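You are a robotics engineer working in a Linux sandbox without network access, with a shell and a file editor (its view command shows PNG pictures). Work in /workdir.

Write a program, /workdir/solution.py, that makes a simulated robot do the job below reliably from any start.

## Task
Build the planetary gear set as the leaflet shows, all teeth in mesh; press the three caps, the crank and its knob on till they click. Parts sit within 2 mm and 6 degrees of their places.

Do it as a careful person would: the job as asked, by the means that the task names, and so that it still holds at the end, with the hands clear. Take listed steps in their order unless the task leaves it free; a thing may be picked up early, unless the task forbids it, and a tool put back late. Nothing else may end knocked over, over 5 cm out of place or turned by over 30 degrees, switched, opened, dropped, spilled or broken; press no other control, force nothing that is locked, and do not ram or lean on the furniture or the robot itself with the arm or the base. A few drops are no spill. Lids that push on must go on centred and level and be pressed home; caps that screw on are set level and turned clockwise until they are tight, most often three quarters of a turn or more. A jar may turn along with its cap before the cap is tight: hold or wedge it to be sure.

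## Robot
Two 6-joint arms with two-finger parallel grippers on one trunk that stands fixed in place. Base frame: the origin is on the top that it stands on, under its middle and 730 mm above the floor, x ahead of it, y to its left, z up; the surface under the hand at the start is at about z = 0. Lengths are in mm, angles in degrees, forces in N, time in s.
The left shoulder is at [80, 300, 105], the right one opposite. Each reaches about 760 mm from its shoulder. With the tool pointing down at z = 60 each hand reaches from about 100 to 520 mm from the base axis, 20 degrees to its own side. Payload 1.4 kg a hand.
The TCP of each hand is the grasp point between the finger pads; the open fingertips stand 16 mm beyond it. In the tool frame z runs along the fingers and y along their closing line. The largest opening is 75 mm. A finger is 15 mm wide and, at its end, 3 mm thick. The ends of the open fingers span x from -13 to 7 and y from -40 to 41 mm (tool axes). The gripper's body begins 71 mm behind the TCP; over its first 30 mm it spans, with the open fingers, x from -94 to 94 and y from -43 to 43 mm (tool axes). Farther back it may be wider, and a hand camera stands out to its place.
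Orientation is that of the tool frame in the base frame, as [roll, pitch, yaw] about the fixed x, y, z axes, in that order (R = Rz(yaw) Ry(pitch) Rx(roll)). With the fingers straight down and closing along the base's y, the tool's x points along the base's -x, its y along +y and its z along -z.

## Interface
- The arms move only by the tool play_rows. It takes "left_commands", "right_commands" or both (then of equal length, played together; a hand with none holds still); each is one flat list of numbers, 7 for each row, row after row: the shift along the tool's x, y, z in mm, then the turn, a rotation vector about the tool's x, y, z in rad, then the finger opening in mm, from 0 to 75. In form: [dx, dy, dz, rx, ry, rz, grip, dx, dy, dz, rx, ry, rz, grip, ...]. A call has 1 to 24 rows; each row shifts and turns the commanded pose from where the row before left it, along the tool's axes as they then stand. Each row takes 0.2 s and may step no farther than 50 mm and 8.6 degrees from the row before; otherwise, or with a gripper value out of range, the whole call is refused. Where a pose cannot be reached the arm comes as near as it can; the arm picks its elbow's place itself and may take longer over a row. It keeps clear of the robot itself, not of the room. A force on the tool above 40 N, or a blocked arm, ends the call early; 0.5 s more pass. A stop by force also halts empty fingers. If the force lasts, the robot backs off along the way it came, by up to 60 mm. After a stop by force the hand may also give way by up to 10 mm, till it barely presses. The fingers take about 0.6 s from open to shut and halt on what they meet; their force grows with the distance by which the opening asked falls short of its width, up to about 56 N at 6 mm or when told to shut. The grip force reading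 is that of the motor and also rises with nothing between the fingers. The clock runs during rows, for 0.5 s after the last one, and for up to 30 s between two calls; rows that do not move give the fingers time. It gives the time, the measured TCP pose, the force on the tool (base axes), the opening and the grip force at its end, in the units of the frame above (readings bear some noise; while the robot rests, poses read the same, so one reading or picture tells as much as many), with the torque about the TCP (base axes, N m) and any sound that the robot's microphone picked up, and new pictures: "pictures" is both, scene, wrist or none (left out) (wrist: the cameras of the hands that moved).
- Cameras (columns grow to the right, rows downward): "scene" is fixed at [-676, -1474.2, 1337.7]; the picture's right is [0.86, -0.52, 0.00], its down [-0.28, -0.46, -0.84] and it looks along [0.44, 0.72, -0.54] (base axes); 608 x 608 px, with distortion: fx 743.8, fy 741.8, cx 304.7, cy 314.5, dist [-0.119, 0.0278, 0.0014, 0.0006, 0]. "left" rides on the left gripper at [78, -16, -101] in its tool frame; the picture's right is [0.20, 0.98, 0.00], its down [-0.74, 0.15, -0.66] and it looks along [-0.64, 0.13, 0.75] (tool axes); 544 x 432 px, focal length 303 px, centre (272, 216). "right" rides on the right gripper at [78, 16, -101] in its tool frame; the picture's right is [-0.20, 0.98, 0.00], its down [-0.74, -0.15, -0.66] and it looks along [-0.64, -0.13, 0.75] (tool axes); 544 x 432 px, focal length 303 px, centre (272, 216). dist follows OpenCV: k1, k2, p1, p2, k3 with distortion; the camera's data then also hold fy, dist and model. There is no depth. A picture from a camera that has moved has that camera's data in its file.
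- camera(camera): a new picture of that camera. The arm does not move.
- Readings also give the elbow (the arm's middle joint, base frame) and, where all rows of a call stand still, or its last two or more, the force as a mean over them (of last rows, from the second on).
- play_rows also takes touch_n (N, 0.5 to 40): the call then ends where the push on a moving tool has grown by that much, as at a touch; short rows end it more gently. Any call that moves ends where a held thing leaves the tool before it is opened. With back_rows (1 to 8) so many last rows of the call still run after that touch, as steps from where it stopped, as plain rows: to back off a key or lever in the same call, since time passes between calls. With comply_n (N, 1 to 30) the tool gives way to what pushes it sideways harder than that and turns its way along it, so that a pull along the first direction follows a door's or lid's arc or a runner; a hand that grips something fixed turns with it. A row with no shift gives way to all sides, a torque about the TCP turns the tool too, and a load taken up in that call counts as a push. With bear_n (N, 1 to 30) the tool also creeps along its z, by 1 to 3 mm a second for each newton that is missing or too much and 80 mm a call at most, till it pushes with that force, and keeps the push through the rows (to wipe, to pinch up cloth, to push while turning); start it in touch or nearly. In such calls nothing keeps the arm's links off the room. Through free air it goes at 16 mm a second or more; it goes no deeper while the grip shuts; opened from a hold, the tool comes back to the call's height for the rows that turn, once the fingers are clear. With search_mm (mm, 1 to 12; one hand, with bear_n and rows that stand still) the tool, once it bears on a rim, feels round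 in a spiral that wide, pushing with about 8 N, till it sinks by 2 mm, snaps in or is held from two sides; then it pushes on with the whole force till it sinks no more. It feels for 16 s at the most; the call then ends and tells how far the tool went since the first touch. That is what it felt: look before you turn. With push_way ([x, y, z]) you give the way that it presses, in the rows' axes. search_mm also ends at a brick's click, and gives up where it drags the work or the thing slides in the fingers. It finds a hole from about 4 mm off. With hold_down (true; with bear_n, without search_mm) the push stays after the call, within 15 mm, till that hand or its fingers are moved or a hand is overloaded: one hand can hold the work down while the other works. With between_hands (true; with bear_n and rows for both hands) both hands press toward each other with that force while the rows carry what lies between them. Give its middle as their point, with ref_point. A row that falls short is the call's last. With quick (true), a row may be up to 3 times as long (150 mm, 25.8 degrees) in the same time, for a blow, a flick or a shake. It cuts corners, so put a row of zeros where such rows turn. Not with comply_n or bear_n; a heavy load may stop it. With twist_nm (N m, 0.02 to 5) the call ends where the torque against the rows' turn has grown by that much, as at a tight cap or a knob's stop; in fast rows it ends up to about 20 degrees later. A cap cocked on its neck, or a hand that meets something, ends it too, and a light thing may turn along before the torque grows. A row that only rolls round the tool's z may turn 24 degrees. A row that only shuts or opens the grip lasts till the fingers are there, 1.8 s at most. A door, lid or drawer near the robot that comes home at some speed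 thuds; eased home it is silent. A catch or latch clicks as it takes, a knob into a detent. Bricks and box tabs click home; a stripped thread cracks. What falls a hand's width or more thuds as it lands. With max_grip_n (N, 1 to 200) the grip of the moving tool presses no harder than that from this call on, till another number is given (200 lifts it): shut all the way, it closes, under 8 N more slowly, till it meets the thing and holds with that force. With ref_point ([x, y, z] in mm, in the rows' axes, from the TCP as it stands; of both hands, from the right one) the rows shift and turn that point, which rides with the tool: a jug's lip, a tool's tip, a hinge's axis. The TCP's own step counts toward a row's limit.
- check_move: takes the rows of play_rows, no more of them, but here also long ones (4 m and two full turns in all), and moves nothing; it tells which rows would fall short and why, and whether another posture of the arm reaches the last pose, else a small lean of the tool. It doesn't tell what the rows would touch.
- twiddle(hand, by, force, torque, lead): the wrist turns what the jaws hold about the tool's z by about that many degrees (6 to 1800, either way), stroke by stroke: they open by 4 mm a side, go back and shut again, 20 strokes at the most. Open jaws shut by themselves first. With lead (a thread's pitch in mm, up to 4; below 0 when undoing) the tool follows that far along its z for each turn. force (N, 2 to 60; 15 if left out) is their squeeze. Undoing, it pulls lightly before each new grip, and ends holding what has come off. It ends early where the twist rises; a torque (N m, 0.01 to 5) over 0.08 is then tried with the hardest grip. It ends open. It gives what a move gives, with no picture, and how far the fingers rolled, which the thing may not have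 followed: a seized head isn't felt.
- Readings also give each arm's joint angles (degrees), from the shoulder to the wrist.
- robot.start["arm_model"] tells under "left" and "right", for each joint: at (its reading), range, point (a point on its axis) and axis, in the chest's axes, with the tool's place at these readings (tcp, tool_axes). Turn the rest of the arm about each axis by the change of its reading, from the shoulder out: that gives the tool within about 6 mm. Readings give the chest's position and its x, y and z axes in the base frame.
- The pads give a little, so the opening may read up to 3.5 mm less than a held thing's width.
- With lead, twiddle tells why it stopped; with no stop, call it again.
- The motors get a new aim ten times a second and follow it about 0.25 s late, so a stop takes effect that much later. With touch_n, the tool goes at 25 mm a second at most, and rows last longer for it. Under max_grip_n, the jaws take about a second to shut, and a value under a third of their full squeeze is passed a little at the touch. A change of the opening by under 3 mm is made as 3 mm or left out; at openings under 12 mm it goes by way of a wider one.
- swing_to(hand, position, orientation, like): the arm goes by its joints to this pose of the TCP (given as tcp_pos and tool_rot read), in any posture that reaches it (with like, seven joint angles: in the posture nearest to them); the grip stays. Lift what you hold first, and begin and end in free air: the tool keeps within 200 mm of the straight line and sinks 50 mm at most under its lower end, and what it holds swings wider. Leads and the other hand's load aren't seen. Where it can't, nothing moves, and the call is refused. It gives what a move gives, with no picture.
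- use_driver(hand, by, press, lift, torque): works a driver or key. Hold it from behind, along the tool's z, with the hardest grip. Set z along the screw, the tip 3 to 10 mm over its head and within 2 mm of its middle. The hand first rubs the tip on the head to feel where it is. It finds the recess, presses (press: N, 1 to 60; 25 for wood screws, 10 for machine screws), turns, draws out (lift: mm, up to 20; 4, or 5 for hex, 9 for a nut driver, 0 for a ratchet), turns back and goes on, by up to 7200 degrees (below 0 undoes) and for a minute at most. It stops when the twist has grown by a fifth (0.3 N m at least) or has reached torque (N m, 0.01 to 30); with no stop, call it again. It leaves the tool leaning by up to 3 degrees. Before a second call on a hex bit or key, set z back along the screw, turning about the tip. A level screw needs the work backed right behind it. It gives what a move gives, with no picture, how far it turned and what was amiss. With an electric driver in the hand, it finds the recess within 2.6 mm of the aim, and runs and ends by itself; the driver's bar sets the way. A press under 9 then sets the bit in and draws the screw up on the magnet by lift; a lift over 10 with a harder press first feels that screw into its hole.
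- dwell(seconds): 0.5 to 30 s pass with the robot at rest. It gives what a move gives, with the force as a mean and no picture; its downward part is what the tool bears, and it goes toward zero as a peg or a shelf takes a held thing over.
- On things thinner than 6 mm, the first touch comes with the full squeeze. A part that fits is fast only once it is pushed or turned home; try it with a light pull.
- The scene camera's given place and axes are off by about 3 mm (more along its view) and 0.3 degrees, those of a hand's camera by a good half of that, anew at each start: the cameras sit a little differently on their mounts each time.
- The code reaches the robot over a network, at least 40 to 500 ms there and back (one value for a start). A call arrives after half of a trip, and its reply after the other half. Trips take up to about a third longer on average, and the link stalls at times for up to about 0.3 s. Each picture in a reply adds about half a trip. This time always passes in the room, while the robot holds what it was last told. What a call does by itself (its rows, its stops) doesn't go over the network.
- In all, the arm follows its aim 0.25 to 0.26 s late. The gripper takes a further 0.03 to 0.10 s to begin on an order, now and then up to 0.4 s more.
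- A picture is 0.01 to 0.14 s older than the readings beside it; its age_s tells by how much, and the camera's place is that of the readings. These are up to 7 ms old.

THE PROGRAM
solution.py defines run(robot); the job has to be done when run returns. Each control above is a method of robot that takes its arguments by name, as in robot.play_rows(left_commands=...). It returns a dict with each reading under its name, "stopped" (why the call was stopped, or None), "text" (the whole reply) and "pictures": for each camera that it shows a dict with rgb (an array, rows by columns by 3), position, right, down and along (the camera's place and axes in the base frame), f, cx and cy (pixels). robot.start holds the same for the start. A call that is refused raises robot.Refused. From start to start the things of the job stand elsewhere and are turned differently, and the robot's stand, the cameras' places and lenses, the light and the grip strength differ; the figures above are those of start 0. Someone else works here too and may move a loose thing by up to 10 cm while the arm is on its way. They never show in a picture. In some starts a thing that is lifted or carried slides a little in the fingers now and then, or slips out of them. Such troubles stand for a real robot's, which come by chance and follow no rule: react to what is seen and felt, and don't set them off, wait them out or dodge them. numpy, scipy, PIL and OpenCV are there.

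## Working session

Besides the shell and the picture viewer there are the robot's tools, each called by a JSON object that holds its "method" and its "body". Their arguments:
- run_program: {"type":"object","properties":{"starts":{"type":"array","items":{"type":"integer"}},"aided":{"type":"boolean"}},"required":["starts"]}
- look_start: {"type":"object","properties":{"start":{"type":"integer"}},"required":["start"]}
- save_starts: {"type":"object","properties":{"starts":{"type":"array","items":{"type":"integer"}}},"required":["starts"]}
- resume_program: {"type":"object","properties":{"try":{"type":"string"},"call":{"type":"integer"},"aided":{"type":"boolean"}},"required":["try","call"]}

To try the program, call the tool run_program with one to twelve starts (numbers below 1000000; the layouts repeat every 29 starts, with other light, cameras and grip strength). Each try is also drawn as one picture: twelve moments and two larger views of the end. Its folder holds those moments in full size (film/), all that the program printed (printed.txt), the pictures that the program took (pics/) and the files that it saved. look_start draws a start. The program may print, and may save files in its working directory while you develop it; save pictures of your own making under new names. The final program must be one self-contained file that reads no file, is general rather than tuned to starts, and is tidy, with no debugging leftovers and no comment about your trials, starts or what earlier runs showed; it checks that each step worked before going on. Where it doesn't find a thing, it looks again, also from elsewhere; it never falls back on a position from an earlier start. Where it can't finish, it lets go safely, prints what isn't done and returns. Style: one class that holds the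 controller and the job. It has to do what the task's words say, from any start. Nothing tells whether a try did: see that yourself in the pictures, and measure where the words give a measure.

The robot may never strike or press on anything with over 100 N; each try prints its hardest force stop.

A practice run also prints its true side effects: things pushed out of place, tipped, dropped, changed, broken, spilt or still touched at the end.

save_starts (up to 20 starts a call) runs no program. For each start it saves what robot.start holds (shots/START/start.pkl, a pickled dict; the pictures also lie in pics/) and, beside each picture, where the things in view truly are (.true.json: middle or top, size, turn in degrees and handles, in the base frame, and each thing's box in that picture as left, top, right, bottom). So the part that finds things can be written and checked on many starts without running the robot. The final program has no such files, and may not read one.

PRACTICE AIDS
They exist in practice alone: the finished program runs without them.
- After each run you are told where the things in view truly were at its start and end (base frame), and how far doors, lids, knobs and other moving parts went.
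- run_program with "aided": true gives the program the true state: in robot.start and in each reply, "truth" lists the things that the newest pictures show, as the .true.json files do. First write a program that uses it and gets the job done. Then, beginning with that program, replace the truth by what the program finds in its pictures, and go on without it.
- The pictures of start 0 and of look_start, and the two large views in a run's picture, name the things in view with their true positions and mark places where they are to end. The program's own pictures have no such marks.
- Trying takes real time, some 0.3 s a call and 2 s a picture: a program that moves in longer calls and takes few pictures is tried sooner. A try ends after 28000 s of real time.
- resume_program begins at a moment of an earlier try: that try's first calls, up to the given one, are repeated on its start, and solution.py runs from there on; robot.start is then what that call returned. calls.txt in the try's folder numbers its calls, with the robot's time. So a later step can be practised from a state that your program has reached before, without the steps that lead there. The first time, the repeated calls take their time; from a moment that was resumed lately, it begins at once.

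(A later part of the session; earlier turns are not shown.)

```bash
cd /workdir && cat src/f_see.py
```

```text
    def sight(self, view, mark, seen, information):
        """Keeps a sighting of a mark, something that lies flat on the table, to calibrate the arms by."""
        lever = np.eye(6)
        lever[:3, 3:] = np.radians(np.cross(np.eye(3), seen[:3, 3] - view.tool[:3, 3] - [0, 0, 150])).T
        noise = lever @ np.diag([0.35, 0.35, 0.25, 0.1, 0.1, 0.12]) ** 2 @ lever.T
        self.sightings.append(Record(
            arm=view.arm, joints=view.joints, bending=bending(view.arm.side, view.joints), mark=mark,
            relative=inverse(view.pose) @ seen, information=blurred(information, noise)))

    def sight_mat(self, view):
        fit = match_grid(view, heading(self.mat.pose))
        if fit:
            self.sight(view, self.mat, fit.pose, fit.information)
        return fit

    def sight_part(self, view, part, fit):
        if tilt(fit.pose) > 30 or self.is_propped(part.kind, fit.pose):
            return
        seen = nudged(fit.pose, np.linalg.solve(fit.information + np.diag(np.repeat([15.0, 8], 3) ** -2), fit.pull))
        part.mark = part.mark or Record(pose=at_rest(part.kind, fit.pose))
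        sight = np.r_[unit(seen[:3, 3] - view.pose[:3, 3]), 0, 0, 0]
        noise = np.diag([0, 0, 0, 0.4, 0.4, 0.2 if part.kind.period > 30 else 100]) ** 2 + 2 * np.outer(sight, sight)
        self.sight(view, part.mark, nearest_copy(part.kind, seen, part.mark.pose, twins=True),
                   blurred(fit.information, noise))

    def calibrate(self, softnesses=(400, 40, 12)):
        """Solves for the arms' errors and the marks' places that explain all sightings best."""
        marks = {id(sighting.mark): sighting.mark for sighting in self.sightings}
        count = len(ERROR_SPREAD)
        columns = {key: 2 * count + 3 * index + np.arange(3) for index, key in enumerate(marks)}
        for softness in softnesses:
            stiffness = np.r_[np.tile(ERROR_SPREAD ** -2.0, 2), np.full(3 * len(marks), 1e-3)]
            normal = np.diag(stiffness)
            right = -stiffness * np.r_[self.arms[0].errors, self.arms[1].errors, np.zeros(3 * len(marks))]
            for sighting in self.sightings:
                arm = sighting.arm
                places, axes, tool = chain(arm.side, sighting.joints + sighting.bending @ arm.errors[:10])
                seen = tool @ arm.mount @ sighting.relative
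                places, axes = np.vstack([places, np.zeros((2, 3))]), np.vstack([axes, np.eye(2, 3)])
                twists = np.c_[np.radians(np.cross(axes, seen[:3, 3] - places)), axes].T
                slopes = np.c_[twists[:, :6] @ sighting.bending, np.eye(6, 3), twists[:, 6:], -np.eye(6)[:, [0, 1, 5]]]
                miss = offset(sighting.mark.pose, arm.stand @ seen)
                weight = sighting.information / (1 + miss @ sighting.information @ miss / softness)
                index = np.r_[count * (arm is self.arms[1]) + np.arange(count), columns[id(sighting.mark)]]
                normal[np.ix_(index, index)] += slopes.T @ weight @ slopes
                right[index] += slopes.T @ weight @ miss
            step = np.linalg.solve(normal, right)
            for arm, change in zip(self.arms, step[:2 * count].reshape(2, -1)):
                arm.errors = arm.errors + change
                arm.stand = nudged(np.eye(4), np.r_[arm.errors[10:], 0])
            for key, mark in marks.items():
                x, y, yaw = step[columns[key]]
                mark.pose = nudged(mark.pose, np.array([x, y, 0, 0, 0, yaw]))

    def likeliest_twin(self, view, part, place, hidden):
        """Adds what this view tells of a part's detail; gives the turn that all views so far ask for.

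        A cap can only be upside down after a mishap; in the shade of the fingers its top looks like its bore.
        """
        settled = CAP.name not in self.upset or self.is_held(part) or among(part, self.fitted)
        if len(part.kind.twins) == 1 or part.kind is CAP and settled:
            return np.eye(4)
        part.evidence = part.evidence + twin_evidence(view, part.kind, place, hidden)
        best = int(np.argmax(part.evidence))
        part.evidence = np.roll(part.evidence, -best)
        return part.kind.twins[best]

    # ------------------------------------------------------------ surveying

    def survey(self):
        """Looks over the table with both hands and lists what lies there; doubtful finds get a closer look."""
        views, earlier = self.look_around(), [part for part in self.loose if not self.is_held(part)]
        self.loose, doubtful = [arm.held for arm in self.arms if arm.held], []
        wanted = [BASE] * (not self.fitted) + STEPS[len(self.fitted):]

        def lacking(kind):
            return sum(other is kind for other in wanted) - sum(part.kind is kind for part in self.loose)

        for kind in (BASE, RING, CARRIER, SUN, CRANK, PLANET, CAP, KNOB):
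            if lacking(kind):
                found = self.gather(views, kind)
                for part in found:
                    if any(math.dist(middle_of(part), middle_of(other)) < 20 for other in self.refuted):
                        part.score = min(part.score, 0.9)
                found.sort(key=lambda part: -part.score)
                sure = [part for part in found if part.score > 1 or kind is BASE][:lacking(kind)]
                doubtful += [part for part in earlier if part.kind is kind] + found[len(sure):len(sure) + 4]
                self.loose += sure
        for view in views:
            self.aim(view)
        for part in self.loose + doubtful:
            if part.mark:
                part.pose = nearest_copy(part.kind, part.mark.pose, part.pose, twins=True)
        if self.fitted:
            for view in sorted(views, key=lambda view: -shows(view, BASE, self.base.pose)):
                if self.follow_set(view, FAIR) or self.search_set(view):
                    break
        else:
            self.base = next((part for part in self.loose if part.kind is BASE), self.base)
            self.drop_record(self.base)
        self.map_room(views)
        for part in doubtful:
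            if self.base and part.kind is not BASE and lacking(part.kind) and self.is_new(part.kind, part.pose):
                self.confirm(part)

    def look_around(self):
        """Views of the whole table, each time from slightly other places."""
        views, aside = [], wrap(-7.0 * self.surveys, 16)
        for arm in self.arms:
            for distance, bearing, yaw, opening in OUTLOOKS:
                arm.grip = arm.grip if arm.held else opening
                self.travel(arm, self.outlook(arm, distance, bearing + aside, yaw - 1.5 * aside))
                views.append(self.look(arm))
            if not self.surveys:
                self.calibrate_mount(arm, views[-len(OUTLOOKS):])
            arm.parked = True
        self.surveys += 1
        for view in sorted(views, key=lambda view: -likeness(view, "mat").mean()):
            self.aim(view)
            if self.sight_mat(view):
                self.calibrate()
        return views

    def is_held(self, part):
        return among(part, [arm.held for arm in self.arms])

    def drop_record(self, part):
        self.loose = [other for other in self.loose if other is not part]

    def is_new(self, kind, place, but=None):
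        """Whether a part found at this pose is not one that is known already."""
        known = [part for part in self.loose if part is not but and not self.is_held(part)]
        known += [part for part in self.fitted if part.kind is kind]
        return all(math.dist(apply(place, kind.middle)[:2], apply(self.place_of(part), part.kind.middle)[:2]) > 13
                   for part in known)

    def is_propped(self, kind, place):
        """Whether a loose part that is seen at this pose has fallen on the base."""
        if not self.base or kind is BASE:
            return False
        seen, flat = (apply(own, kind.shape.points) for own in (place, at_rest(kind, place)))
        return (np.hypot(*(seen - self.base.pose[:3, 3])[:, :2].T).min() < 66
                and seen[:, 2].max() > flat[:, 2].max() + 4)

    def lie(self, kind, place):
        """How a loose part lies that is seen at this pose."""
        return place if self.is_propped(kind, place) else at_rest(kind, place)

    def confirm(self, part):
        """Has a closer look at a doubtful find, and lists it if it is a part."""
        with suppress(Setback):
            kind, view = part.kind, self.inspect(self.oversee(self.arms, part))
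            fits = [fit for fit in detect(view, kind, FAIR, kind.name in self.upset) + [self.follow_part(view, part)]
                    if fit and fit.score > 0.66 and self.is_new(kind, fit.pose)
                    and -8 < (fit.pose - self.lie(kind, fit.pose))[2, 3] < 3.5]
            if fits:
                fit = max(fits, key=lambda fit: fit.score)
                part.pose, part.mark, part.evidence = self.lie(kind, fit.pose), None, 0 * part.evidence
                self.fix_part(view, part, fit.pose)
                self.loose.append(part)

    def gather(self, views, kind):
        """The finds of a kind in these views, the likeliest first; each find betters the calibration."""
        parts, gate = [], 70 if kind.period >= 10 and kind is not PLANET else 22
        for view in views:
            self.aim(view)
            known = len(self.sightings)
            for fit in detect(view, kind, ROUGH, kind.name in self.upset):
                found = Record(kind=kind, pose=self.lie(kind, fit.pose), mark=None, score=0.0,
                               evidence=np.zeros(len(kind.twins)))
                if self.fitted and not self.is_new(kind, found.pose):
                    continue
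                alike = [part for part in parts if abs(part.pose[2, 2] ** 2 - found.pose[2, 2] ** 2) < 0.5]
                part = min(alike, key=lambda part: math.dist(middle_of(part), middle_of(found)), default=None)
                if part is None or math.dist(middle_of(part), middle_of(found)) > gate:
                    part = found
                    parts.append(part)
                grounded = on_table(view, kind, fit.pose)
                part.score += fit.score ** 2 * (0.15 + grounded)
                seen = nearest_copy(kind, fit.pose, part.pose, twins=True)
                part.pose = part.pose @ self.likeliest_twin(view, part, seen, view.hidden)
                if grounded > 0.6 and fit.score > 0.55:
                    self.sight_part(view, part, fit)
            view.maps = {name: view.maps[name] for name in ("backdrop", "mat", "wood") if name in view.maps}
            if len(self.sightings) > known:
                self.calibrate()
                for part in parts:
                    if part.mark:
                        part.pose = nearest_copy(kind, part.mark.pose, part.pose, twins=True)
        parts.sort(key=lambda part: -part.score)
        return [part for rank, part in enumerate(parts)
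                if all(math.dist(middle_of(part), middle_of(better)) > 13 for better in parts[:rank])]

    def map_room(self, views):
        """Maps how far each point is from what is not the job's: the leaflets behind the mat, and all else.

        Wherever no view shows mat or wood, something may stand that rises as steeply as a leaflet.
        """
        cells = np.moveaxis(np.indices(GRID_SIZE[:2] + (1,)), 0, -1)[:, :, 0] * CELL + GRID_START
        mat, wood = np.zeros((2,) + GRID_SIZE[:2])
        for view in views:
            spots = project(view, cells)
            shown = (sample(view.hidden, spots, 1.0) < 0.1) & (apply(inverse(view.pose), cells)[..., 2] > 50)
            for seen, colour in ((mat, "mat"), (wood, "wood")):
                np.maximum(seen, shown * sample(cv2.blur(likeness(view, colour), (5, 5)), spots), out=seen)
        labels = ndimage.label(ndimage.binary_opening(mat > 0.6, iterations=2))[0]
        green = labels == np.argmax(np.bincount(labels.ravel())[1:], axis=0) + 1 if labels.any() else labels == 0
        x = cells[..., 0]
        far = np.percentile((x * green).max(axis=0)[green.any(axis=0)], 60)
        own = distances(cells, self.posts() * [1, 1, 1, 1, 0] + [0, 0, 0, 0, 100]) < 16
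        free = ndimage.binary_opening((mat + wood > 0.6) | own | (x < 170), iterations=2, border_value=1)
        heights = np.maximum(np.minimum(2.1 * CELL * ndimage.distance_transform_edt(~free), 135),
                             np.minimum(2.1 * (x - far), 280) * ~free)
        self.room = CELL * ndimage.distance_transform_edt(np.arange(1, GRID_SIZE[2] + 1) * CELL > heights[..., None])

    # ------------------------------------------------------------ close looks

    def inspect(self, arm):
        """Takes a picture and brings up to date the load, the calibration, the set and the loose parts in it."""
        view = self.look(arm)
        if arm.held:
            x, y, z = (inverse(self.base.pose) @ view.tool @ arm.in_hand)[:3, 3]
            if z > self.top() + 9 or math.hypot(x, y) > 70:
                self.follow_load(view)
        self.sight_mat(view)
        parts = [part for part in self.loose if part is not arm.held and shows(view, part.kind, part.pose) > 0.3
                 and math.dist(middle_of(part), view.pose[:3, 3]) < 330]
        fits = [(part, self.follow_part(view, part)) for part in parts]
        if shows(view, BASE, self.base.pose) > 0.2:
            fits.append((self.base, self.follow_set(view, FAIR)))
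        fits = [(part, fit) for part, fit in fits if fit]
        for part, fit in fits:
            if part.mark and math.dist(part.mark.pose[:2, 3], fit.pose[:2, 3]) > 12:
                part.mark = None
            self.sight_part(view, part, fit)
        before = view.pose
        self.calibrate((40, 12))
        self.aim(view)
        view.seen = []
        for part, fit in fits:
            place = view.pose @ inverse(before) @ fit.pose
            part.pose = self.lie(part.kind, place)
            if self.follow_set(view, FINE) if part is self.base else self.fix_part(view, part, place):
                view.seen.append(part)
        return view

    def follow_part(self, view, part):
        """The fit of a loose part near where it was last seen."""
        turns = (0, 1 / 3, -1 / 3) if 0 < part.kind.period <= 30 else (0,)
        return best_match(view, part.kind, [part.pose @ spin(2, part.kind.period * share) for share in turns], FAIR)

    def fix_part(self, view, part, place):
        """Takes a loose part's pose from a close fit that starts at this place."""
        fit = match(view, [member(part.kind, view.hidden)], place, FINE, (2.5, 2, 2), expected=part.pose)
        if fit:
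            part.pose = self.lie(part.kind, fit.pose @ self.likeliest_twin(view, part, fit.pose, view.hidden))
        return fit

    def members(self, view, place):
        """The base and the parts on it, each with the mask of what may hide it."""
        group, hidden = [], view.hidden
        for part in self.fitted[::-1]:
            play = (0.8 if part.kind is KNOB else 0.4 if part.kind is RING else 0.2, 3.0 if part.kind.period else 0.01)
            group.insert(0, member(part.kind, hidden, part.seat, play, part.home[:2, 3]))
            hidden = np.maximum(hidden, grown(cover(view, part.kind.shape, place @ part.seat), 3))
        return [member(BASE, hidden)] + group

    def match_set(self, view, start, slack):
        """The fit of the base with all that is on it, if it convinces."""
        group = self.members(view, start)
        fit = match(view, group, start, slack, (2.5, 2, 2) if slack is FINE else (12, 8, 5, 3, 2, 2))
        home = group[:1 + self.done()]
        agreeing, total = sum(one.count for one in home), sum(one.total for one in home)
        if fit and fit.count > 60 and agreeing > total / 2 and group[0].share > 0.45:
            fit.group = group
            return fit
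        return None

    def follow_set(self, view, slack):
        """Takes the pose of the base, and how its parts are turned, from this view."""
        if slack is FAIR and self.on_base(CRANK):
            self.follow_crank(view)
        fit = self.match_set(view, self.base.pose, slack)
        if not fit:
            return None
        for part, one in zip(self.fitted, fit.group[1:]):
            if part.kind is KNOB:
                part.seat = part.home = self.seats(KNOB)[0]
            elif one.count > 20 and one.share > 0.55 and (slack is FINE or part.kind is CRANK):
                part.seat = one.seat @ self.likeliest_twin(view, part, fit.pose @ one.seat, one.hidden)
        self.base.pose = fit.pose if slack is FINE else at_rest(BASE, fit.pose)
        if slack is FINE and len(self.fitted) < 2:
            self.base.pose = fit.pose @ self.likeliest_twin(view, self.base, fit.pose, view.hidden)
        return fit

    def follow_crank(self, view):
        """Notices if the crank has swung far round."""
        place, angles = self.base.pose @ self.on_base(CRANK)[0], wrap(np.arange(0, 360, 4))
        colour = likeness(view, CRANK.colour) * (view.hidden < 0.5)
        amounts = [np.sum(colour * cover(view, CRANK.shape, place @ spin(2, angle))) for angle in angles]
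        best = int(np.argmax(amounts))
        if amounts[best] > 1.2 * amounts[0] and filled(view, CRANK, place @ spin(2, angles[best])) > 0.6:
            self.turn_train(angles[best])

    def turn_train(self, angle):
        """Notes that the crank has turned by this angle, and the gears with it."""
        for part in self.fitted:
            part.seat = part.seat @ spin(2, angle * GEARING.get(part.kind.name, 0))
            if part.kind is KNOB:
                part.seat = part.home = self.seats(KNOB)[0]

    def search_set(self, view):
        """Looks for the set all over this view, in case it has been moved."""
        starts = [pose(found.pose[:3, 3] * [1, 1, 0]) @ spin(2, heading(self.base.pose) + angle)
                  for found in detect(view, RING if self.fitted else BASE, ROUGH) for angle in range(-50, 61, 10)]
        starts += [shift(*aside) @ self.base.pose for aside in circle(9, 6)]
        fits = [fit for fit in (self.match_set(view, start, FAIR) for start in starts) if fit]
        if fits:
            best = max(fits, key=lambda fit: fit.count - abs(wrap(heading(fit.pose) - heading(self.base.pose))) / 3)
            self.base.pose, self.base.mark = at_rest(BASE, best.pose), None
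            self.base.evidence = 0 * self.base.evidence
        return bool(fits)

    def follow_load(self, view):
        """Measures how the held part sits in the fingers; it may have slid down or up, or swung, in them."""
        arm, kind = view.arm, view.arm.held.kind
        pads, seat = view.tool @ shift(z=10), shift(z=-10) @ arm.gripped
        last = view.tool @ arm.in_hand @ inverse(seat)
        level = unit(np.cross(pads[:3, 1], [0, 0, 1]))
        alike = [self.place_of(part) for part in self.loose + self.fitted if part.kind is kind and part is not arm.held]
        hidden = np.max([view.hand] + [grown(cover(view, kind.shape, place), 7) for place in alike], axis=0)

        def attempt(start, slack, axes):
            return match(view, [member(kind, hidden, seat)], start, slack, axes=axes, expected=pads)

        fit = attempt(last, (1.0, 0.4, 0.4, 0.7, 1.5, 2.5), pads[:3, :3])
        if not fit or fit.share < 0.55 or math.dist(fit.pose[:3, 3], pads[:3, 3]) > 1.8:
            upright = np.c_[level, pads[:3, 1], np.cross(level, pads[:3, 1])]
            overhung = math.hypot(*apply(arm.gripped, kind.middle)[:2]) > 12
            fits = [attempt(shift(z=drop) @ last @ spin(1, swing), (0.6, 0.4, 3, 1, 6, 4), upright)
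                    for drop in (0, -3, -6, 3) for swing in (0, 12, -12, 24, -24, 36, -36)[:7 if overhung else 3]]
            slid = max((other for other in fits if other), key=lambda other: other.count, default=None)
            better = slid and slid.share > 0.55 and (not fit or slid.count > 1.25 * fit.count + 2 or fit.share > 0.55)
            if better and spills(view, kind, slid.pose @ seat, pads @ seat, hidden) > 0.04:
                fit, arm.gripped = slid, inverse(view.tool) @ slid.pose @ seat
        arm.hold.seen = fit and fit.count >= 6 and fit.share > 0.4
        if arm.hold.seen:
            twin = self.likeliest_twin(view, arm.held, fit.pose @ seat, view.hand)
            arm.in_hand, arm.gripped = inverse(view.tool) @ fit.pose @ seat @ twin, arm.gripped @ twin
            arm.held.pose = arm.held.pose @ twin
            self.aim(view)
        return fit
```

```bash
cd /workdir && head -260 src/g_do.py
```

```text
    # ------------------------------------------------------------ planning

    def on_base(self, kind):
        return [part.seat for part in self.fitted if part.kind is kind]

    def seats(self, kind):
        """Where the next part of this kind may sit, in the base's axes.

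        The crank goes on so that it stands over a cap, which backs it while the knob is pressed on.
        """
        pins = [pin for pin in PINS if all(math.dist(pin, seat[:2, 3]) > 10 for seat in self.on_base(kind))]
        if kind is PLANET:
            return [shift(*pin, PLATE) @ spin(2, 15 + 3 * wrap(heading(self.on_base(RING)[0]), 10)) for pin in pins]
        if kind is SUN:
            phases = [np.exp(12j * math.radians(15 - heading(seat))) for seat in self.on_base(PLANET)]
            return [shift(z=PLATE) @ spin(2, np.angle(sum(phases), deg=True) / 12)]
        if kind is CAP:
            return [shift(*pin, 29.7) for pin in pins]
        if kind is CRANK:
            ways = heading(self.on_base(SUN)[0]) + np.arange(0, 360, 90)
            return [shift(z=42) @ spin(2, min(ways, key=lambda way: abs(wrap(way, 120))))]
        if kind is KNOB:
            return [self.on_base(CRANK)[0] @ shift(CRANK_REACH, 0, 9)]
        return [shift(z=PLATE if kind is RING else 20.5)]

    def top(self):
        """The height of all that stands on the base."""
        return max([36.0] + [apply(part.seat, part.kind.shape.points)[:, 2].max() for part in self.fitted])

    def hover(self, seat):
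        """How high over its seat a part is clear of the set."""
        return self.top() + 15 - seat[2, 3]

    def table_effort(self, arm, part, tools, gape=GAPE):
        width = part.kind.width
        return self.effort(arm, tools, (width, width + gape), LIFT, self.posts(part))

    def seat_effort(self, arm, part, seat, tools):
        """The cost of fitting a part with these tool poses; a flat line of sight tells little of its place."""
        kind, tools = part.kind, shift(z=part.kind.release) @ tools
        flatness = -tools[..., 2, :3] @ unit(arm.mount[:3, 3])
        return (self.effort(arm, tools, (kind.width, kind.width + SLACKEN), self.hover(seat) - kind.release,
                            self.posts(part)) + (np.maximum(flatness + 0.7, 0) / 0.17) ** 2)

    def free_rests(self, part):
        """Poses on free spots of the table where a part could be put down, as an array of spots by turns.

        A part that has toppled over may also be let go nearer to upright, so that it tips the rest of the way.
        """
        kind = part.kind
        spots = np.array([(x, y, 40) for x in range(200, 441, 40) for y in range(-240, 361, 60)], float)
        radius = np.linalg.norm((kind.shape.points - kind.middle)[:, :2], axis=1).max()
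        room = np.minimum(distances(spots * [1, 1, 0], self.posts(part)), self.free_room(spots)) - radius
        spots = spots[np.argsort(-np.minimum(room, 60) + np.hypot(*(spots[:, :2] - [300, 0]).T) / 20)[:14]]
        now = round(tilt(at_rest(kind, part.pose)))
        turned = [spin(2, yaw) @ leaning(kind, lean) for lean in ([now] if now in kind.rests else range(now, 0, -75))
                  for yaw in range(0, 360 if lean % 180 else max(kind.period, 1), 30)]
        return np.array([shift(x, y) @ np.array(turned) for x, y, _ in spots])

    def plan(self, kind):
        """Chooses the part, the arm and the grip; and a place to put it down, if no one grip will do."""
        parts = [part for part in self.loose if part.kind is kind]
        if not parts or not self.base:
            self.refuted = []
            raise Lost(f"the {kind.name if self.base else 'base'} is not to be seen")
        for gape in (GAPE, GAPE / 2, GAPE / 4):
            takes = np.array([[self.table_effort(arm, part, part.pose @ kind.grips, gape) for arm in self.arms]
                              for part in parts])
            if takes.min() < np.inf:
                break
        gives = np.array([np.min([self.seat_effort(arm, parts[0], seat, self.base.pose @ seat @ kind.grips)
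                                  for seat in self.seats(kind)], axis=(0, 1)) for arm in self.arms])
        gives[:, ~kind.fitting] = np.inf
        onward, rests = gives, None
        if (takes + gives[:, None]).min() > takes.min() + gives.min() + RELAY_COST or takes.min() == np.inf:
            part = parts[np.argmin(takes.min(axis=(1, 2, 3)))]
            rests = self.free_rests(part)
            stops = np.array([np.concatenate([self.table_effort(arm, part, spot[:, None, None] @ kind.grips)
                                              for spot in rests]).min(axis=1) for arm in self.arms])
            for _ in range(2):
                relays = stops + RELAY_COST + (stops + onward[:, None]).min(axis=(0, 2))[:, None]
                onward = np.minimum(gives, relays.min(axis=1))
        total = takes + onward[:, None]
        which, hand, copy, variant = np.unravel_index(np.argmin(total), total.shape)
        if total.min() == np.inf:
            self.refuted += parts
            raise Lost(f"no hand can take the {kind.name} to its place")
        direct = gives[hand, variant] <= onward[hand, variant]
        rest = None if direct else rests.reshape(-1, 4, 4)[np.argmin(relays[hand, :, variant])]
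        hold = Record(grip=kind.grips[copy, variant], width=kind.widths[variant], fitting=kind.fitting[variant],
                      gape=gape, seen=False, tries=0)
        return parts[which], self.arms[hand], hold, rest

    # ------------------------------------------------------------ picking and putting down

    def find(self, view, part):
        """Makes sure of a loose part in a close view, or finds it elsewhere in that view; tells if it is there."""
        kind, expected, upset = part.kind, part.pose, part.kind.name in self.upset
        seen = among(part, view.seen)
        there = seen or filled(view, kind, part.pose) > 0.4
        fits = detect(view, kind, FAIR, upset) if not seen or len(kind.rests + kind.falls * upset) > 1 else []
        places = [self.lie(kind, fit.pose) for fit in fits if fit.score > 0.6 and self.is_new(kind, fit.pose, part)]
        place = min(places, key=lambda place: math.dist(place[:3, 3], expected[:3, 3]), default=None)
        near = place is not None and math.dist(place[:3, 3], expected[:3, 3]) < (40 if there else 160)
        if near and (not seen or abs(place[2, 2] ** 2 - expected[2, 2] ** 2) > 0.5):
            part.pose, part.mark, part.evidence = nearest_copy(kind, place, expected, True), None, 0 * part.evidence
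            seen, there = False, True
        if there and not seen:
            self.fix_part(view, part, part.pose)
        return there

    def approach(self, arm, part, grip):
        """Brings the open fingers down round a loose part; tells False if it lies otherwise than planned."""
        self.travel(arm, self.joints_to_read(arm, shift(z=LIFT) @ part.pose @ grip))
        for height, tolerance in ((LIFT, 20), (14, 8), (0, 4)):
            expected = part.pose
            if height < LIFT:
                self.descend(arm, shift(z=height) @ expected @ grip)
            view = self.inspect(arm)
            if height and not self.find(view, part):
                self.drop_record(part)
                self.refuted.append(part)
                self.rise(arm, LIFT - height)
                raise Lost(f"the {part.kind.name} is no longer there")
            if not part.kind.period:
                part.pose = nearest_copy(part.kind, part.pose, expected)
            if np.linalg.norm(offset(part.pose, expected) * [1, 1, 1, 0.6, 0.6, 0.6]) > tolerance:
                self.rise(arm, LIFT - height)
                return False
        return True

    def pick(self, arm, part, hold):
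        """Takes a loose part; tells False if a new plan is due."""
        kind, grip, opening = part.kind, hold.grip, hold.width + hold.gape
        arm.grip = opening
        if not self.approach(arm, part, grip):
            return False
        self.settle(arm, part.pose @ grip, 0.7)
        self.set_grip(arm, 0)
        if not -4.5 < arm.opening - hold.width < 2:
            self.set_grip(arm, opening)
            self.rise(arm, LIFT)
            raise Setback(f"the fingers did not close on the {kind.name}")
        step = offset(inverse(self.tool(arm)) @ part.pose @ grip, np.eye(4)) * [1, 0, 1, 0, 1, 0]
        arm.held, arm.in_hand, part.mark = part, nudged(np.eye(4), step) @ inverse(grip), None
        arm.gripped, arm.hold = arm.in_hand, hold
        self.rise(arm, LIFT)
        self.check_hold(arm)
        self.inspect(arm)
        return True

    def descend(self, arm, tool):
        """Goes down to a true pose, with a care for anything in the way."""
        self.settle(arm, shift(z=self.tool(arm)[2, 3] - tool[2, 3]) @ tool, 1.2)
        while self.tool(arm)[2, 3] - tool[2, 3] > 18:
            self.settle(arm, shift(z=self.tool(arm)[2, 3] - tool[2, 3] - 14) @ tool, 2)
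        self.settle(arm, tool, 0.8)

    def check_hold(self, arm):
        part = arm.held
        if part and arm.opening < arm.hold.width - 4.6:
            arm.held = None
            self.drop_record(part)
            self.upset.add(part.kind.name)
            raise Lost(f"the {part.kind.name} slipped out of the fingers")

    def let_go(self, arm):
        part, arm.held = arm.held, None
        part.pose = self.tool(arm) @ arm.in_hand
        self.set_grip(arm, max(part.kind.width, arm.hold.width) + SLACKEN)

    def withdraw(self, arm):
        """Lifts the fingers clear of the set."""
        lowest = apply(self.tool(arm), finger_balls(0, arm.opening)[:, :3])[:, 2].min()
        self.rise(arm, max(self.top() + 10 - lowest, 5))

    def put_down(self, arm, rests):
        """Puts the held part on the table, in the easiest of these poses."""
        part = arm.held
        tools = np.concatenate([copies(part.kind, rest) for rest in rests]) @ inverse(arm.in_hand)
        tools = np.array([shift(z=drop) @ tools for drop in (0, 3, 7, 12)])
        costs = self.table_effort(arm, part, tools) + [[0], [15], [30], [45]]
        if costs.min() == np.inf:
            raise Setback(f"the {part.kind.name} cannot be put down there")
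        tool = tools[np.unravel_index(np.argmin(costs), costs.shape)]
        self.travel(arm, self.joints_to_read(arm, shift(z=LIFT) @ tool))
        self.inspect(arm)
        try:
            self.descend(arm, shift(z=3) @ tool)
        except Setback:
            if not arm.held or arm.hold.tries < 2:
                raise
            tool = shift(z=-9) @ self.tool(arm)  # the part hangs lower than it seems to, and has touched down
        self.glide(arm, shift(z=-0.5) @ tool)
        self.let_go(arm)
        self.rise(arm, LIFT)
        part.pose, part.evidence = at_rest(part.kind, part.pose), part.evidence * (not part.kind.period)

    # ------------------------------------------------------------ fitting

    def choose_seat(self, arm, former=None):
        """The seat, in the base's axes, that the held part gets to most easily; the former one is favoured."""
        kind = arm.held.kind
        seats = np.concatenate([copies(kind, seat) for seat in self.seats(kind)])
        costs = self.seat_effort(arm, arm.held, seats[0], self.base.pose @ seats @ inverse(arm.in_hand))
        if costs.min() == np.inf or not arm.hold.fitting or arm.hold.tries > 3 or kind.period and not arm.hold.seen:
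            raise Awkward(f"the {kind.name} cannot be fitted as it is held")
        if former is not None:
            costs[np.argmin([np.linalg.norm(offset(seat, former)) for seat in seats])] -= 5
        return seats[np.argmin(costs)]

    def over(self, arm, seat, height):
        """The tool pose that holds the load so high over its seat."""
        return shift(z=height) @ self.base.pose @ seat @ inverse(arm.in_hand)

    def view_set(self, arm):
        """A view of the set from where the hand is; if it doesn't show there, looks for it from above."""
        view = self.inspect(arm)
        if among(self.base, view.seen):
            return view
        if not self.search_set(view):
            blind = (arm, self.tool(arm))
            view = self.inspect(self.oversee([arm], self.base))
            if among(self.base, view.seen):
                self.shunned.append(blind)
                raise Setback("the set was out of view")
            if not self.search_set(view):
                self.shunned.append((arm, self.tool(arm)))
                raise Lost("the set is not to be seen")
        raise Setback("the set has been moved")

    def line_up(self, arm):
        """Brings the held part just over the place where it starts to fit; gives its seat."""
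        kind, seat = arm.held.kind, self.choose_seat(arm)
        for _ in range(4):
            self.travel(arm, self.joints_to_read(arm, self.over(arm, seat, self.hover(seat))))
            self.view_set(arm)
            seat = self.choose_seat(arm, seat)
            if self.astray(arm, seat) < 15:
                break
        else:
            raise Setback(f"the {kind.name} does not come over its place")
        self.descend(arm, self.over(arm, seat, kind.entry + 3.5))
        for tolerance in (1.2, 1.6, 2.5, 4):
            self.view_set(arm)
            seat = self.nearest_seat(kind, seat)
            astray = self.astray(arm, seat)
            self.settle(arm, self.over(arm, seat, kind.entry + 2.5), 0.35)
            if astray < tolerance:
                self.check_hold(arm)
                return seat
        raise Setback(f"the {kind.name} does not line up")

    def nearest_seat(self, kind, seat):
        options = np.concatenate([copies(kind, other) for other in self.seats(kind)])
        return min(options, key=lambda option: np.linalg.norm(offset(option, seat)))

    def astray(self, arm, seat):
        step = offset(self.tool(arm) @ arm.in_hand, self.base.pose @ seat)
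        return np.linalg.norm(step * [1, 1, 0, 0.4, 0.4, 0.4])
```

```bash
cd /workdir && tail -n +261 src/g_do.py; cat wrap.py
```

```text
    def height_over(self, arm, seat):
        return (self.tool(arm) @ arm.in_hand - self.base.pose @ seat)[2, 3]

    def sink(self, arm, seat):
        """Lowers the held part toward its seat till it is down or stops; tells how high it still is.

        The aim runs 6 mm ahead of the soft arm at most, which pushes with some 4 N.
        """
        end, height = arm.held.kind.release, np.inf
        while end + 1 < self.height_over(arm, seat) < height - 1.2:
            height = self.height_over(arm, seat)
            self.glide(arm, self.over(arm, seat, max(end - 2, height - 6)), 2.5, SIDEWAYS)
        return self.height_over(arm, seat)

    def lower(self, arm, seat):
        """Works the held part onto its seat; tells if it went on.

        Where it lands beside its pin, it is lifted and set down a little aside; where teeth meet, it is turned.
        """
        kind = arm.held.kind
        sight = spin(2, heading(inverse(self.base.pose) @ self.tool(arm)))[:2, :2]
        for count, aside in enumerate(PECKS @ sight.T):
            spot = shift(*aside) @ seat
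            if count:
                self.glide(arm, self.over(arm, spot, kind.entry + 2.5), 2.5)
                self.settle(arm, self.over(arm, spot, kind.entry + 2.5))
            height = self.sink(arm, spot)
            for angle in () if kind.clicks else (4, 8, 12, 15):
                if kind.release + 1.5 < height < kind.entry - 3 or kind is RING and height > 1.8 and not count:
                    self.wiggle(arm, self.base.pose @ spot @ shift(z=height), angle / 3 if kind is RING else angle)
                    height = self.sink(arm, spot)
            if height < (3.8 if kind.clicks else kind.entry - 2.5):
                break
        self.play(arm, [nudged(arm.read, offset(arm.aim, arm.read) / 4)])
        return height < (3.8 if kind.clicks else min(kind.release + 3, kind.entry - 2.5))

    def wiggle(self, arm, axis, angle):
        """Turns the tool to and fro about a part's axis, and stirs it a little."""
        centre = pose((arm.read @ inverse(self.tool(arm)) @ axis)[:3, 3])
        self.play(arm, [centre @ shift(*circle(1.5 * math.sin(math.pi * k / 18) ** 0.5, 1, start=40 * k)[0])
                        @ spin(2, angle * math.sin(math.pi * k / 9)) @ inverse(centre) @ arm.aim
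                        for k in range(1, 18)] + [arm.aim])

    def fit_in(self, arm):
        """Puts the held part on its seat, presses it home if it clicks, and lets go."""
        part, kind = arm.held, arm.held.kind
        arm.hold.tries += 1
        seat, clicks = self.line_up(arm), self.clicks
        self.base.mark = None
        seated = self.lower(arm, seat)
        for force in (20, 28):
            if seated and kind.clicks and self.clicks == clicks:
                self.press(arm, force)
                seated = self.height_over(arm, seat) < 4.5 or self.sink(arm, seat) < 3.8 or self.clicks > clicks
        if not seated:
            self.shunned.append((arm, self.tool(arm)))
            self.rise(arm, self.hover(seat) - self.height_over(arm, seat))
            arm.hold.tries += 1
            raise Setback(f"the {kind.name} did not go on")
        for _ in range(3):
            if kind is PLANET and self.height_over(arm, seat) < kind.release - 0.7:  # or the fingers jam in the ring
                self.glide(arm, shift(z=kind.release + 0.5 - self.height_over(arm, seat)) @ self.tool(arm), 2.5)
        self.let_go(arm)
        self.drop_record(part)
        part.seat = part.home = seat
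        part.clicked, part.sure, part.presses = self.clicks > clicks, False, 0
        self.fitted.append(part)
        self.withdraw(arm)

    # ------------------------------------------------------------ checking and mending

    def watch_set(self):
        """A close view of the set from above, by the hand that is there or can get there."""
        for arm in self.arms:
            tool = self.tool(arm)
            if math.dist(tool[:2, 3], self.base.pose[:2, 3]) < 75 and tool[2, 2] < -0.75:
                return self.view_set(arm)
        return self.view_set(self.oversee(self.arms, self.base))

    def rise_over_seat(self, view, part):
        """How far the highest side of a part's foot stands over its seat; None if it is not there at all."""
        seat = self.base.pose @ part.seat
        fits = [match(view, [member(part.kind, view.hidden)], shift(z=height) @ seat, (0.3, 0.3, 6, 1.5, 1.5, 8),
                      expected=seat) for height in np.arange(0, part.kind.entry + 3, 4)]
        fit = max((fit for fit in fits if fit), key=lambda fit: fit.count, default=None)
        if not fit or fit.share < 0.45:
            return None
        radius = np.abs(part.kind.shape.points[:, 1]).max()
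        return (fit.pose - seat)[2, 3] + radius * math.sin(math.radians(tilt(inverse(seat) @ fit.pose)))

    def check_seat(self, part):
        """Looks how the newest part sits, and presses on it if it is not home."""
        kind, view = part.kind, self.watch_set()
        height = self.rise_over_seat(view, part)
        if height is None:
            view = self.view_set(self.oversee(self.arms, self.base))
            height = self.rise_over_seat(view, part)
        absent = height is None and filled(view, kind, self.base.pose @ part.seat) < (0.15 if part.clicked else 0.4)
        if absent or (kind is RING or kind is CARRIER) and (height is None or height > 1.6 and part.presses > 3):
            self.fitted.pop()
            self.upset.add(kind.name)
            raise Lost(f"the {kind.name} is not in its place")
        height = np.clip(0 if height is None else height, 0, kind.entry + 3)
        if part.clicked or height < 1.6 and (not kind.clicks or part.presses > 3):
            part.sure = True
        else:
            self.press_on(part, height)

    def reach_for(self, part, opening, tools, height, angle=0.0, force=0.0):
        """Brings a hand to a height over the easiest of these poses on a fitted part; gives the arm and that pose.

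        The pose must still be within reach when the part has gone round the set's axis by the angle, and
        the arm should be stiff enough in it to press with the force.
        """
        tools, posts, lift = tools.reshape(-1, 4, 4), self.posts(part), self.hover(part.seat) - 5
        costs = np.array([sum(self.effort(arm, self.base.pose @ spin(2, way) @ part.seat @ tools, (opening, opening),
                                          lift, posts) for way in (0, angle)) + 6 * arm.parked for arm in self.arms])
        if costs.min() == np.inf:
            raise Setback(f"no hand can get at the {part.kind.name}")
        for hand, index in np.argwhere(costs < np.inf):
            arm = self.arms[hand]
            lag = force * give(arm.side, inverse(arm.stand) @ self.on_part(part, tools[index]))[1]
            costs[hand, index] += (max(lag - 120, 0) / 15) ** 2
        hand, index = np.unravel_index(np.argmin(costs), costs.shape)
        arm, tool = self.arms[hand], tools[index]
        arm.grip = opening
        self.travel(arm, self.joints_to_read(arm, self.on_part(part, tool, lift)))
        self.view_set(arm)
        self.descend(arm, self.on_part(part, tool, height + 2))
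        self.view_set(arm)
        self.settle(arm, self.on_part(part, tool, height))
        self.base.mark = None
        return arm, tool

    def on_part(self, part, tool, lift=0.0):
        return shift(z=lift) @ self.base.pose @ part.seat @ tool

    def press_on(self, part, height):
        """Presses on top of a part with the empty fingers."""
        part.presses += 1
        force, clicks = min(25 + 5 * part.presses, 38) * part.kind.clicks, self.clicks
        arm, tool = self.reach_for(part, *part.kind.thumbs, height + 3, force=force)
        self.glide(arm, self.on_part(part, tool, height - 4), 2.5)
        if force:
            self.press(arm, force)
        else:
            self.glide(arm, self.on_part(part, tool, -3), 2.5)
            self.wiggle(arm, self.base.pose @ part.seat, 8)
        part.clicked |= self.clicks > clicks
        self.withdraw(arm)

    def crank_error(self):
        """The turn that takes the crank to where the leaflet has it: a quarter turn before a pin."""
        return -wrap(heading(self.on_base(CRANK)[0]) + 90, 120)

    def turn_crank(self):
        """Turns the crank by its knob to where the leaflet has it; that also proves the mesh."""
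        knob = self.fitted[-1]
        arm, _ = self.reach_for(knob, KNOB.width + 10, grips(24, [(0, 0, 14)], (0,), range(-20, 41, 10), 11), 0,
                                self.crank_error())
        self.set_grip(arm, 0)
        try:
            for _ in range(3):
                angle, start = self.crank_error(), inverse(self.base.pose) @ self.tool(arm)
                if abs(angle) < 1.5:
                    break
                for share in np.linspace(0, 1, math.ceil(abs(angle) / 10) + 1)[1:]:
                    self.glide(arm, self.base.pose @ spin(2, share * angle) @ start, 2, SIDEWAYS)
                x, y, _ = apply(inverse(self.base.pose) @ self.tool(arm) @ inverse(start), knob.seat[:3, 3])
                self.turn_train(wrap(math.degrees(math.atan2(y, x)) - heading(knob.seat)))
                self.inspect(arm)
        finally:
            self.set_grip(arm, KNOB.width + 10)
            self.withdraw(arm)

    # ------------------------------------------------------------ the whole job

    def next_step(self):
        """Does what comes next for the part whose turn it is."""
        if self.fitted and not self.fitted[-1].sure:
            self.check_seat(self.fitted[-1])
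        elif len(self.fitted) == len(STEPS):
            self.watch_set()
            self.trued = abs(self.crank_error()) < 3
            if not self.trued:
                self.turn_crank()
        elif not any(arm.held for arm in self.arms):
            part, arm, hold, rest = self.plan(STEPS[len(self.fitted)])
            if self.pick(arm, part, hold) and rest is not None:
                self.put_down(arm, [rest])
        else:
            arm = next(arm for arm in self.arms if arm.held)
            try:
                self.fit_in(arm)
            except Awkward:
                self.put_down(arm, self.free_rests(arm.held).reshape(-1, 4, 4))
                raise

    def done(self):
        return sum(part.sure for part in self.fitted)

    def build(self):
        """Works through the steps; gives up after many tries in a row that bring no part home."""
        tries, lost = 0, not self.surveys
        while not self.trued and tries < PATIENCE:
            done = self.done()
            try:
                if lost:
                    self.survey()
                lost = False
                self.next_step()
            except Setback as setback:
                print(f"Setback: {setback}.")
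                lost = lost or isinstance(setback, Lost)
            tries = 0 if self.done() > done else tries + 1

    def finish(self):
        """Puts down what is still held, takes the hands away and tells how far the job got."""
        for arm in self.arms:
            with suppress(Setback):
                if arm.held:
                    self.put_down(arm, self.free_rests(arm.held).reshape(-1, 4, 4))
            if arm.held:
                self.let_go(arm)
            with suppress(Setback):
                self.park(arm)
        missing = [part.kind.name for part in self.fitted if not part.sure or part.kind.clicks and not part.clicked]
        missing += [kind.name for kind in STEPS[len(self.fitted):]]
        missing += [] if missing or self.trued else ["turning the crank to its place"]
        print(f"Not done: {', '.join(missing)}." if missing else "The gear set is built.")


def run(robot):
    builder = GearBuilder(robot)
    try:
        builder.build()
    finally:
        builder.finish()


# ======== dev wrapper ========
import re,pickle,time,traceback,sys,os
np.set_printoptions(precision=2,suppress=True,linewidth=200)
G=GearBuilder; KINDS=BASE,RING,PLANET,SUN,CARRIER,CAP,CRANK,KNOB
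class Proxy:
    def __init__(s,r): s.r=r; s.start=r.start; s.Refused=r.Refused; s.log=[{k:v for k,v in r.start.items() if k!='pictures'}]; s.n=0; s.t=0; s.verbose=1
    def __getattr__(s,name):
        def f(**k):
            rep=getattr(s.r,name)(**k); s.n+=1; s.t=rep.get('clock',s.t)
            s.log.append(dict({a:b for a,b in rep.items() if a!='pictures'},_name=name,_args=k,_cam={a:b for p in rep.get('pictures',{}).values() for a,b in p.items() if a!='rgb'}))
            if name=='play_rows':
                h='left' if 'left_commands' in k else 'right'
                extra=[l for l in rep['text'].split('\n') if ':' not in l or not l.startswith(('left','right','chest','clock'))]
                extra=[l for l in extra if l.strip() and not l.startswith('stops so far')]
                if 'bear_n' in k or extra or rep['stopped']:
                    say('     ',[a for a in k if 'comm' not in a],len(k[h+'_commands'])//7,'z',rep[h+'_tcp_pos'][2],'F',rep[h+'_wrist_force'],'o',rep[h+'_opening'],rep['stopped'] or '',' | '.join(extra)[:330])
            return rep
        return f
P=None; OUT=None
def say(*a): print(f'[{P.n} {P.t:.0f}]',*a,file=OUT,flush=True)
def fp(m): return f'({m[0,3]:.1f},{m[1,3]:.1f},{m[2,3]:.1f} h{heading(m):.1f} t{tilt(m):.1f})'
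def ft(m): return f'({m[0,3]:.0f},{m[1,3]:.0f},{m[2,3]:.0f} yaw{heading(m@DOWN):.0f} pitch{math.degrees(math.asin(-m[2,0])):.0f})'
def hook(name,before=None,after=None):
    f=getattr(G,name)
    def g(self,*a,**k):
        if before: before(self,*a,**k)
        r=f(self,*a,**k)
        if after: after(self,r,*a,**k)
        return r
    setattr(G,name,g)
def a_survey(s,r):
    say('SURVEY',s.surveys,'sightings',len(s.sightings),'cpu',round(time.process_time()))
    for p in [s.base]*(s.base is not None)+s.loose: say('   ',p.kind.name,fp(p.pose),round(p.score,2),p.evidence if len(p.kind.twins)>1 else '')
    for a in s.arms: say('   ',a.name,a.errors,a.mount[:3,3])
hook('survey',after=a_survey)
hook('sight_mat',after=lambda s,r,v: s.surveys and s.base and say('  mat',r and np.r_[r.pose[2,3],turn_vector(r.pose@inverse(s.mat.pose))]))
hook('plan',after=lambda s,r,k: say('PLAN',k.name,fp(r[0].pose),r[1].name,ft(r[0].pose@r[2].grip),'RELAY'*int(not r[2].fitting)+('TIGHT%.0f'%r[2].gape)*(r[2].gape<GAPE),'rest',None if r[3] is None else fp(r[3]),'cpu',round(time.process_time())))
hook('find',after=lambda s,r,v,p: say('  find',fp(p.pose),r,'' if among(p,v.seen) else 'UNSEEN',p.evidence if len(p.kind.twins)>1 else ''))
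hook('approach',after=lambda s,r,a,p,g: say('  find*',fp(p.pose),r,p.evidence if len(p.kind.twins)>1 else ''))
def b_load(s,v): s._ih=v.arm.in_hand; s._gr=v.arm.gripped
hook('follow_load',b_load,lambda s,r,v: say('  load',offset(v.arm.in_hand@inverse(s._ih)@shift(z=10),shift(z=10)),r and f'{r.share:.2f}/{r.count}','SLID' if np.abs(v.arm.gripped-s._gr).max()>1e-6 else '',v.arm.held.evidence if len(v.arm.held.kind.twins)>1 else ''))
hook('follow_set',after=lambda s,r,v,sl: (sl is FINE or not r) and s.base and math.dist(v.tool[:2,3],s.base.pose[:2,3])<90 and say('  set',fp(s.base.pose),r and ' '.join(f'{o.share:.2f}/{o.count}' for o in r.group),[round(heading(p.seat),1) for p in s.fitted if p.kind.period],s.base.evidence if len(s.fitted)<2 else ''))
hook('line_up',after=lambda s,r,a: say('  lined',fp(r),ft(s.tool(a)),offset(s.tool(a)@a.in_hand,s.base.pose@r)))
hook('sink',after=lambda s,r,a,seat: say('  lowered %.1f'%r,offset(s.tool(a)@a.in_hand,s.base.pose@seat)))
hook('rise_over_seat',after=lambda s,r,v,p: say('SEAT',p.kind.name,r and round(r,1),p.clicked))
hook('press',lambda s,a,f: setattr(s,'_z',(a.read,s.clicks)),lambda s,r,a,f: say('  press',f,'F',P.log[-3].get(a.name+'_mean force'),'peak',(np.array(P.log[-3][a.name+'_tcp_pos'])-s._z[0][:3,3]).round(1),'after',offset(a.read,s._z[0]).round(1),'SNAP'*(s.clicks>s._z[1])))
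hook('wiggle',lambda s,a,ax,an: say('  wiggle',an))
hook('confirm',after=lambda s,r,p: say('CONFIRM',p.kind.name,fp(p.pose),round(p.score,2),any(p is q for q in s.loose)))
hook('oversee',after=lambda s,r,a,p: say('OVERSEE',r.name,ft(s.tool(r))))
hook('turn_train',after=lambda s,r,a: say('  train %.1f -> error %.1f'%(a,s.crank_error())))
hook('press_on',lambda s,p,h: say('PRESS_ON',p.kind.name,h))
ROOMS={}
class PK(pickle.Pickler):
    def persistent_id(s,o):
        for i,k in enumerate(KINDS):
            if o is k: return i
        if o is P: return -1
        if isinstance(o,np.ndarray) and o.shape==GRID_SIZE:
            if id(o) not in ROOMS: ROOMS[id(o)]=(f'room{len(ROOMS)}.npy',o); np.save(ROOMS[id(o)][0],o.astype('f2'))
            return ROOMS[id(o)][0]
def loadstate(f):
    class UP(pickle.Unpickler):
        def persistent_load(s,i): return np.load(os.path.dirname(f)+'/'+i).astype(float) if isinstance(i,str) else P if i<0 else KINDS[i]
    g=G.__new__(G); g.trued=False; g.upset=set(); g.refuted=[]; g.__dict__.update(UP(open(f,'rb')).load()); [a.__dict__.setdefault('whites',[]) for a in g.arms]; [a.__dict__.setdefault('hold',Record(width=getattr(a,'width',0),fitting=True,seen=True,misses=0)) for a in g.arms]; [a.hold.__dict__.setdefault("tries",0) for a in g.arms]; [setattr(p,'evidence',np.zeros(2)) for p in g.loose+g.fitted if p.kind is CAP and len(p.evidence)<2]; return g
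def ckpt(s,tag):
    d=dict(s.__dict__); d['reply']={k:v for k,v in d['reply'].items() if k!='pictures'}
    if type(P.r).__name__!='Replay': PK(open(f'{tag}{P.n}.pkl','wb')).dump(d)
hook('next_step',lambda s:ckpt(s,'state')); hook('look',lambda s,a:ckpt(s,'look'))
RESUME=None
def real_run(robot):
    if RESUME:
        g=loadstate(RESUME); P.n=int(re.findall(r'\d+',RESUME)[-1]); P.log=P.log*(P.n+1)
    else: g=G(robot)
    main(g)
hook('turn_crank',lambda s: say('TURN %.1f'%s.crank_error()),lambda s,r: say('  turned %.1f'%s.crank_error()))
def main(g): g.build(); g.finish()
def run(robot):
    global P,OUT,print
    P=Proxy(robot); OUT=open('dev.txt','w'); import builtins
    def print(*a,**k):
        builtins.print(*a,**k)
        if 'file' not in k: builtins.print(f'[{P.n}] >>',*a,file=OUT,flush=True)
    try: real_run(P)
    except Exception: print('CRASH',traceback.format_exc()[-90:]); builtins.print(traceback.format_exc(),file=OUT)
    finally:
        import resource; say('END cpu',round(time.process_time()),'rss',resource.getrusage(0).ru_maxrss//1024)
        if type(robot).__name__!='Replay': pickle.dump(P.log,open('log.pkl','wb'))
```

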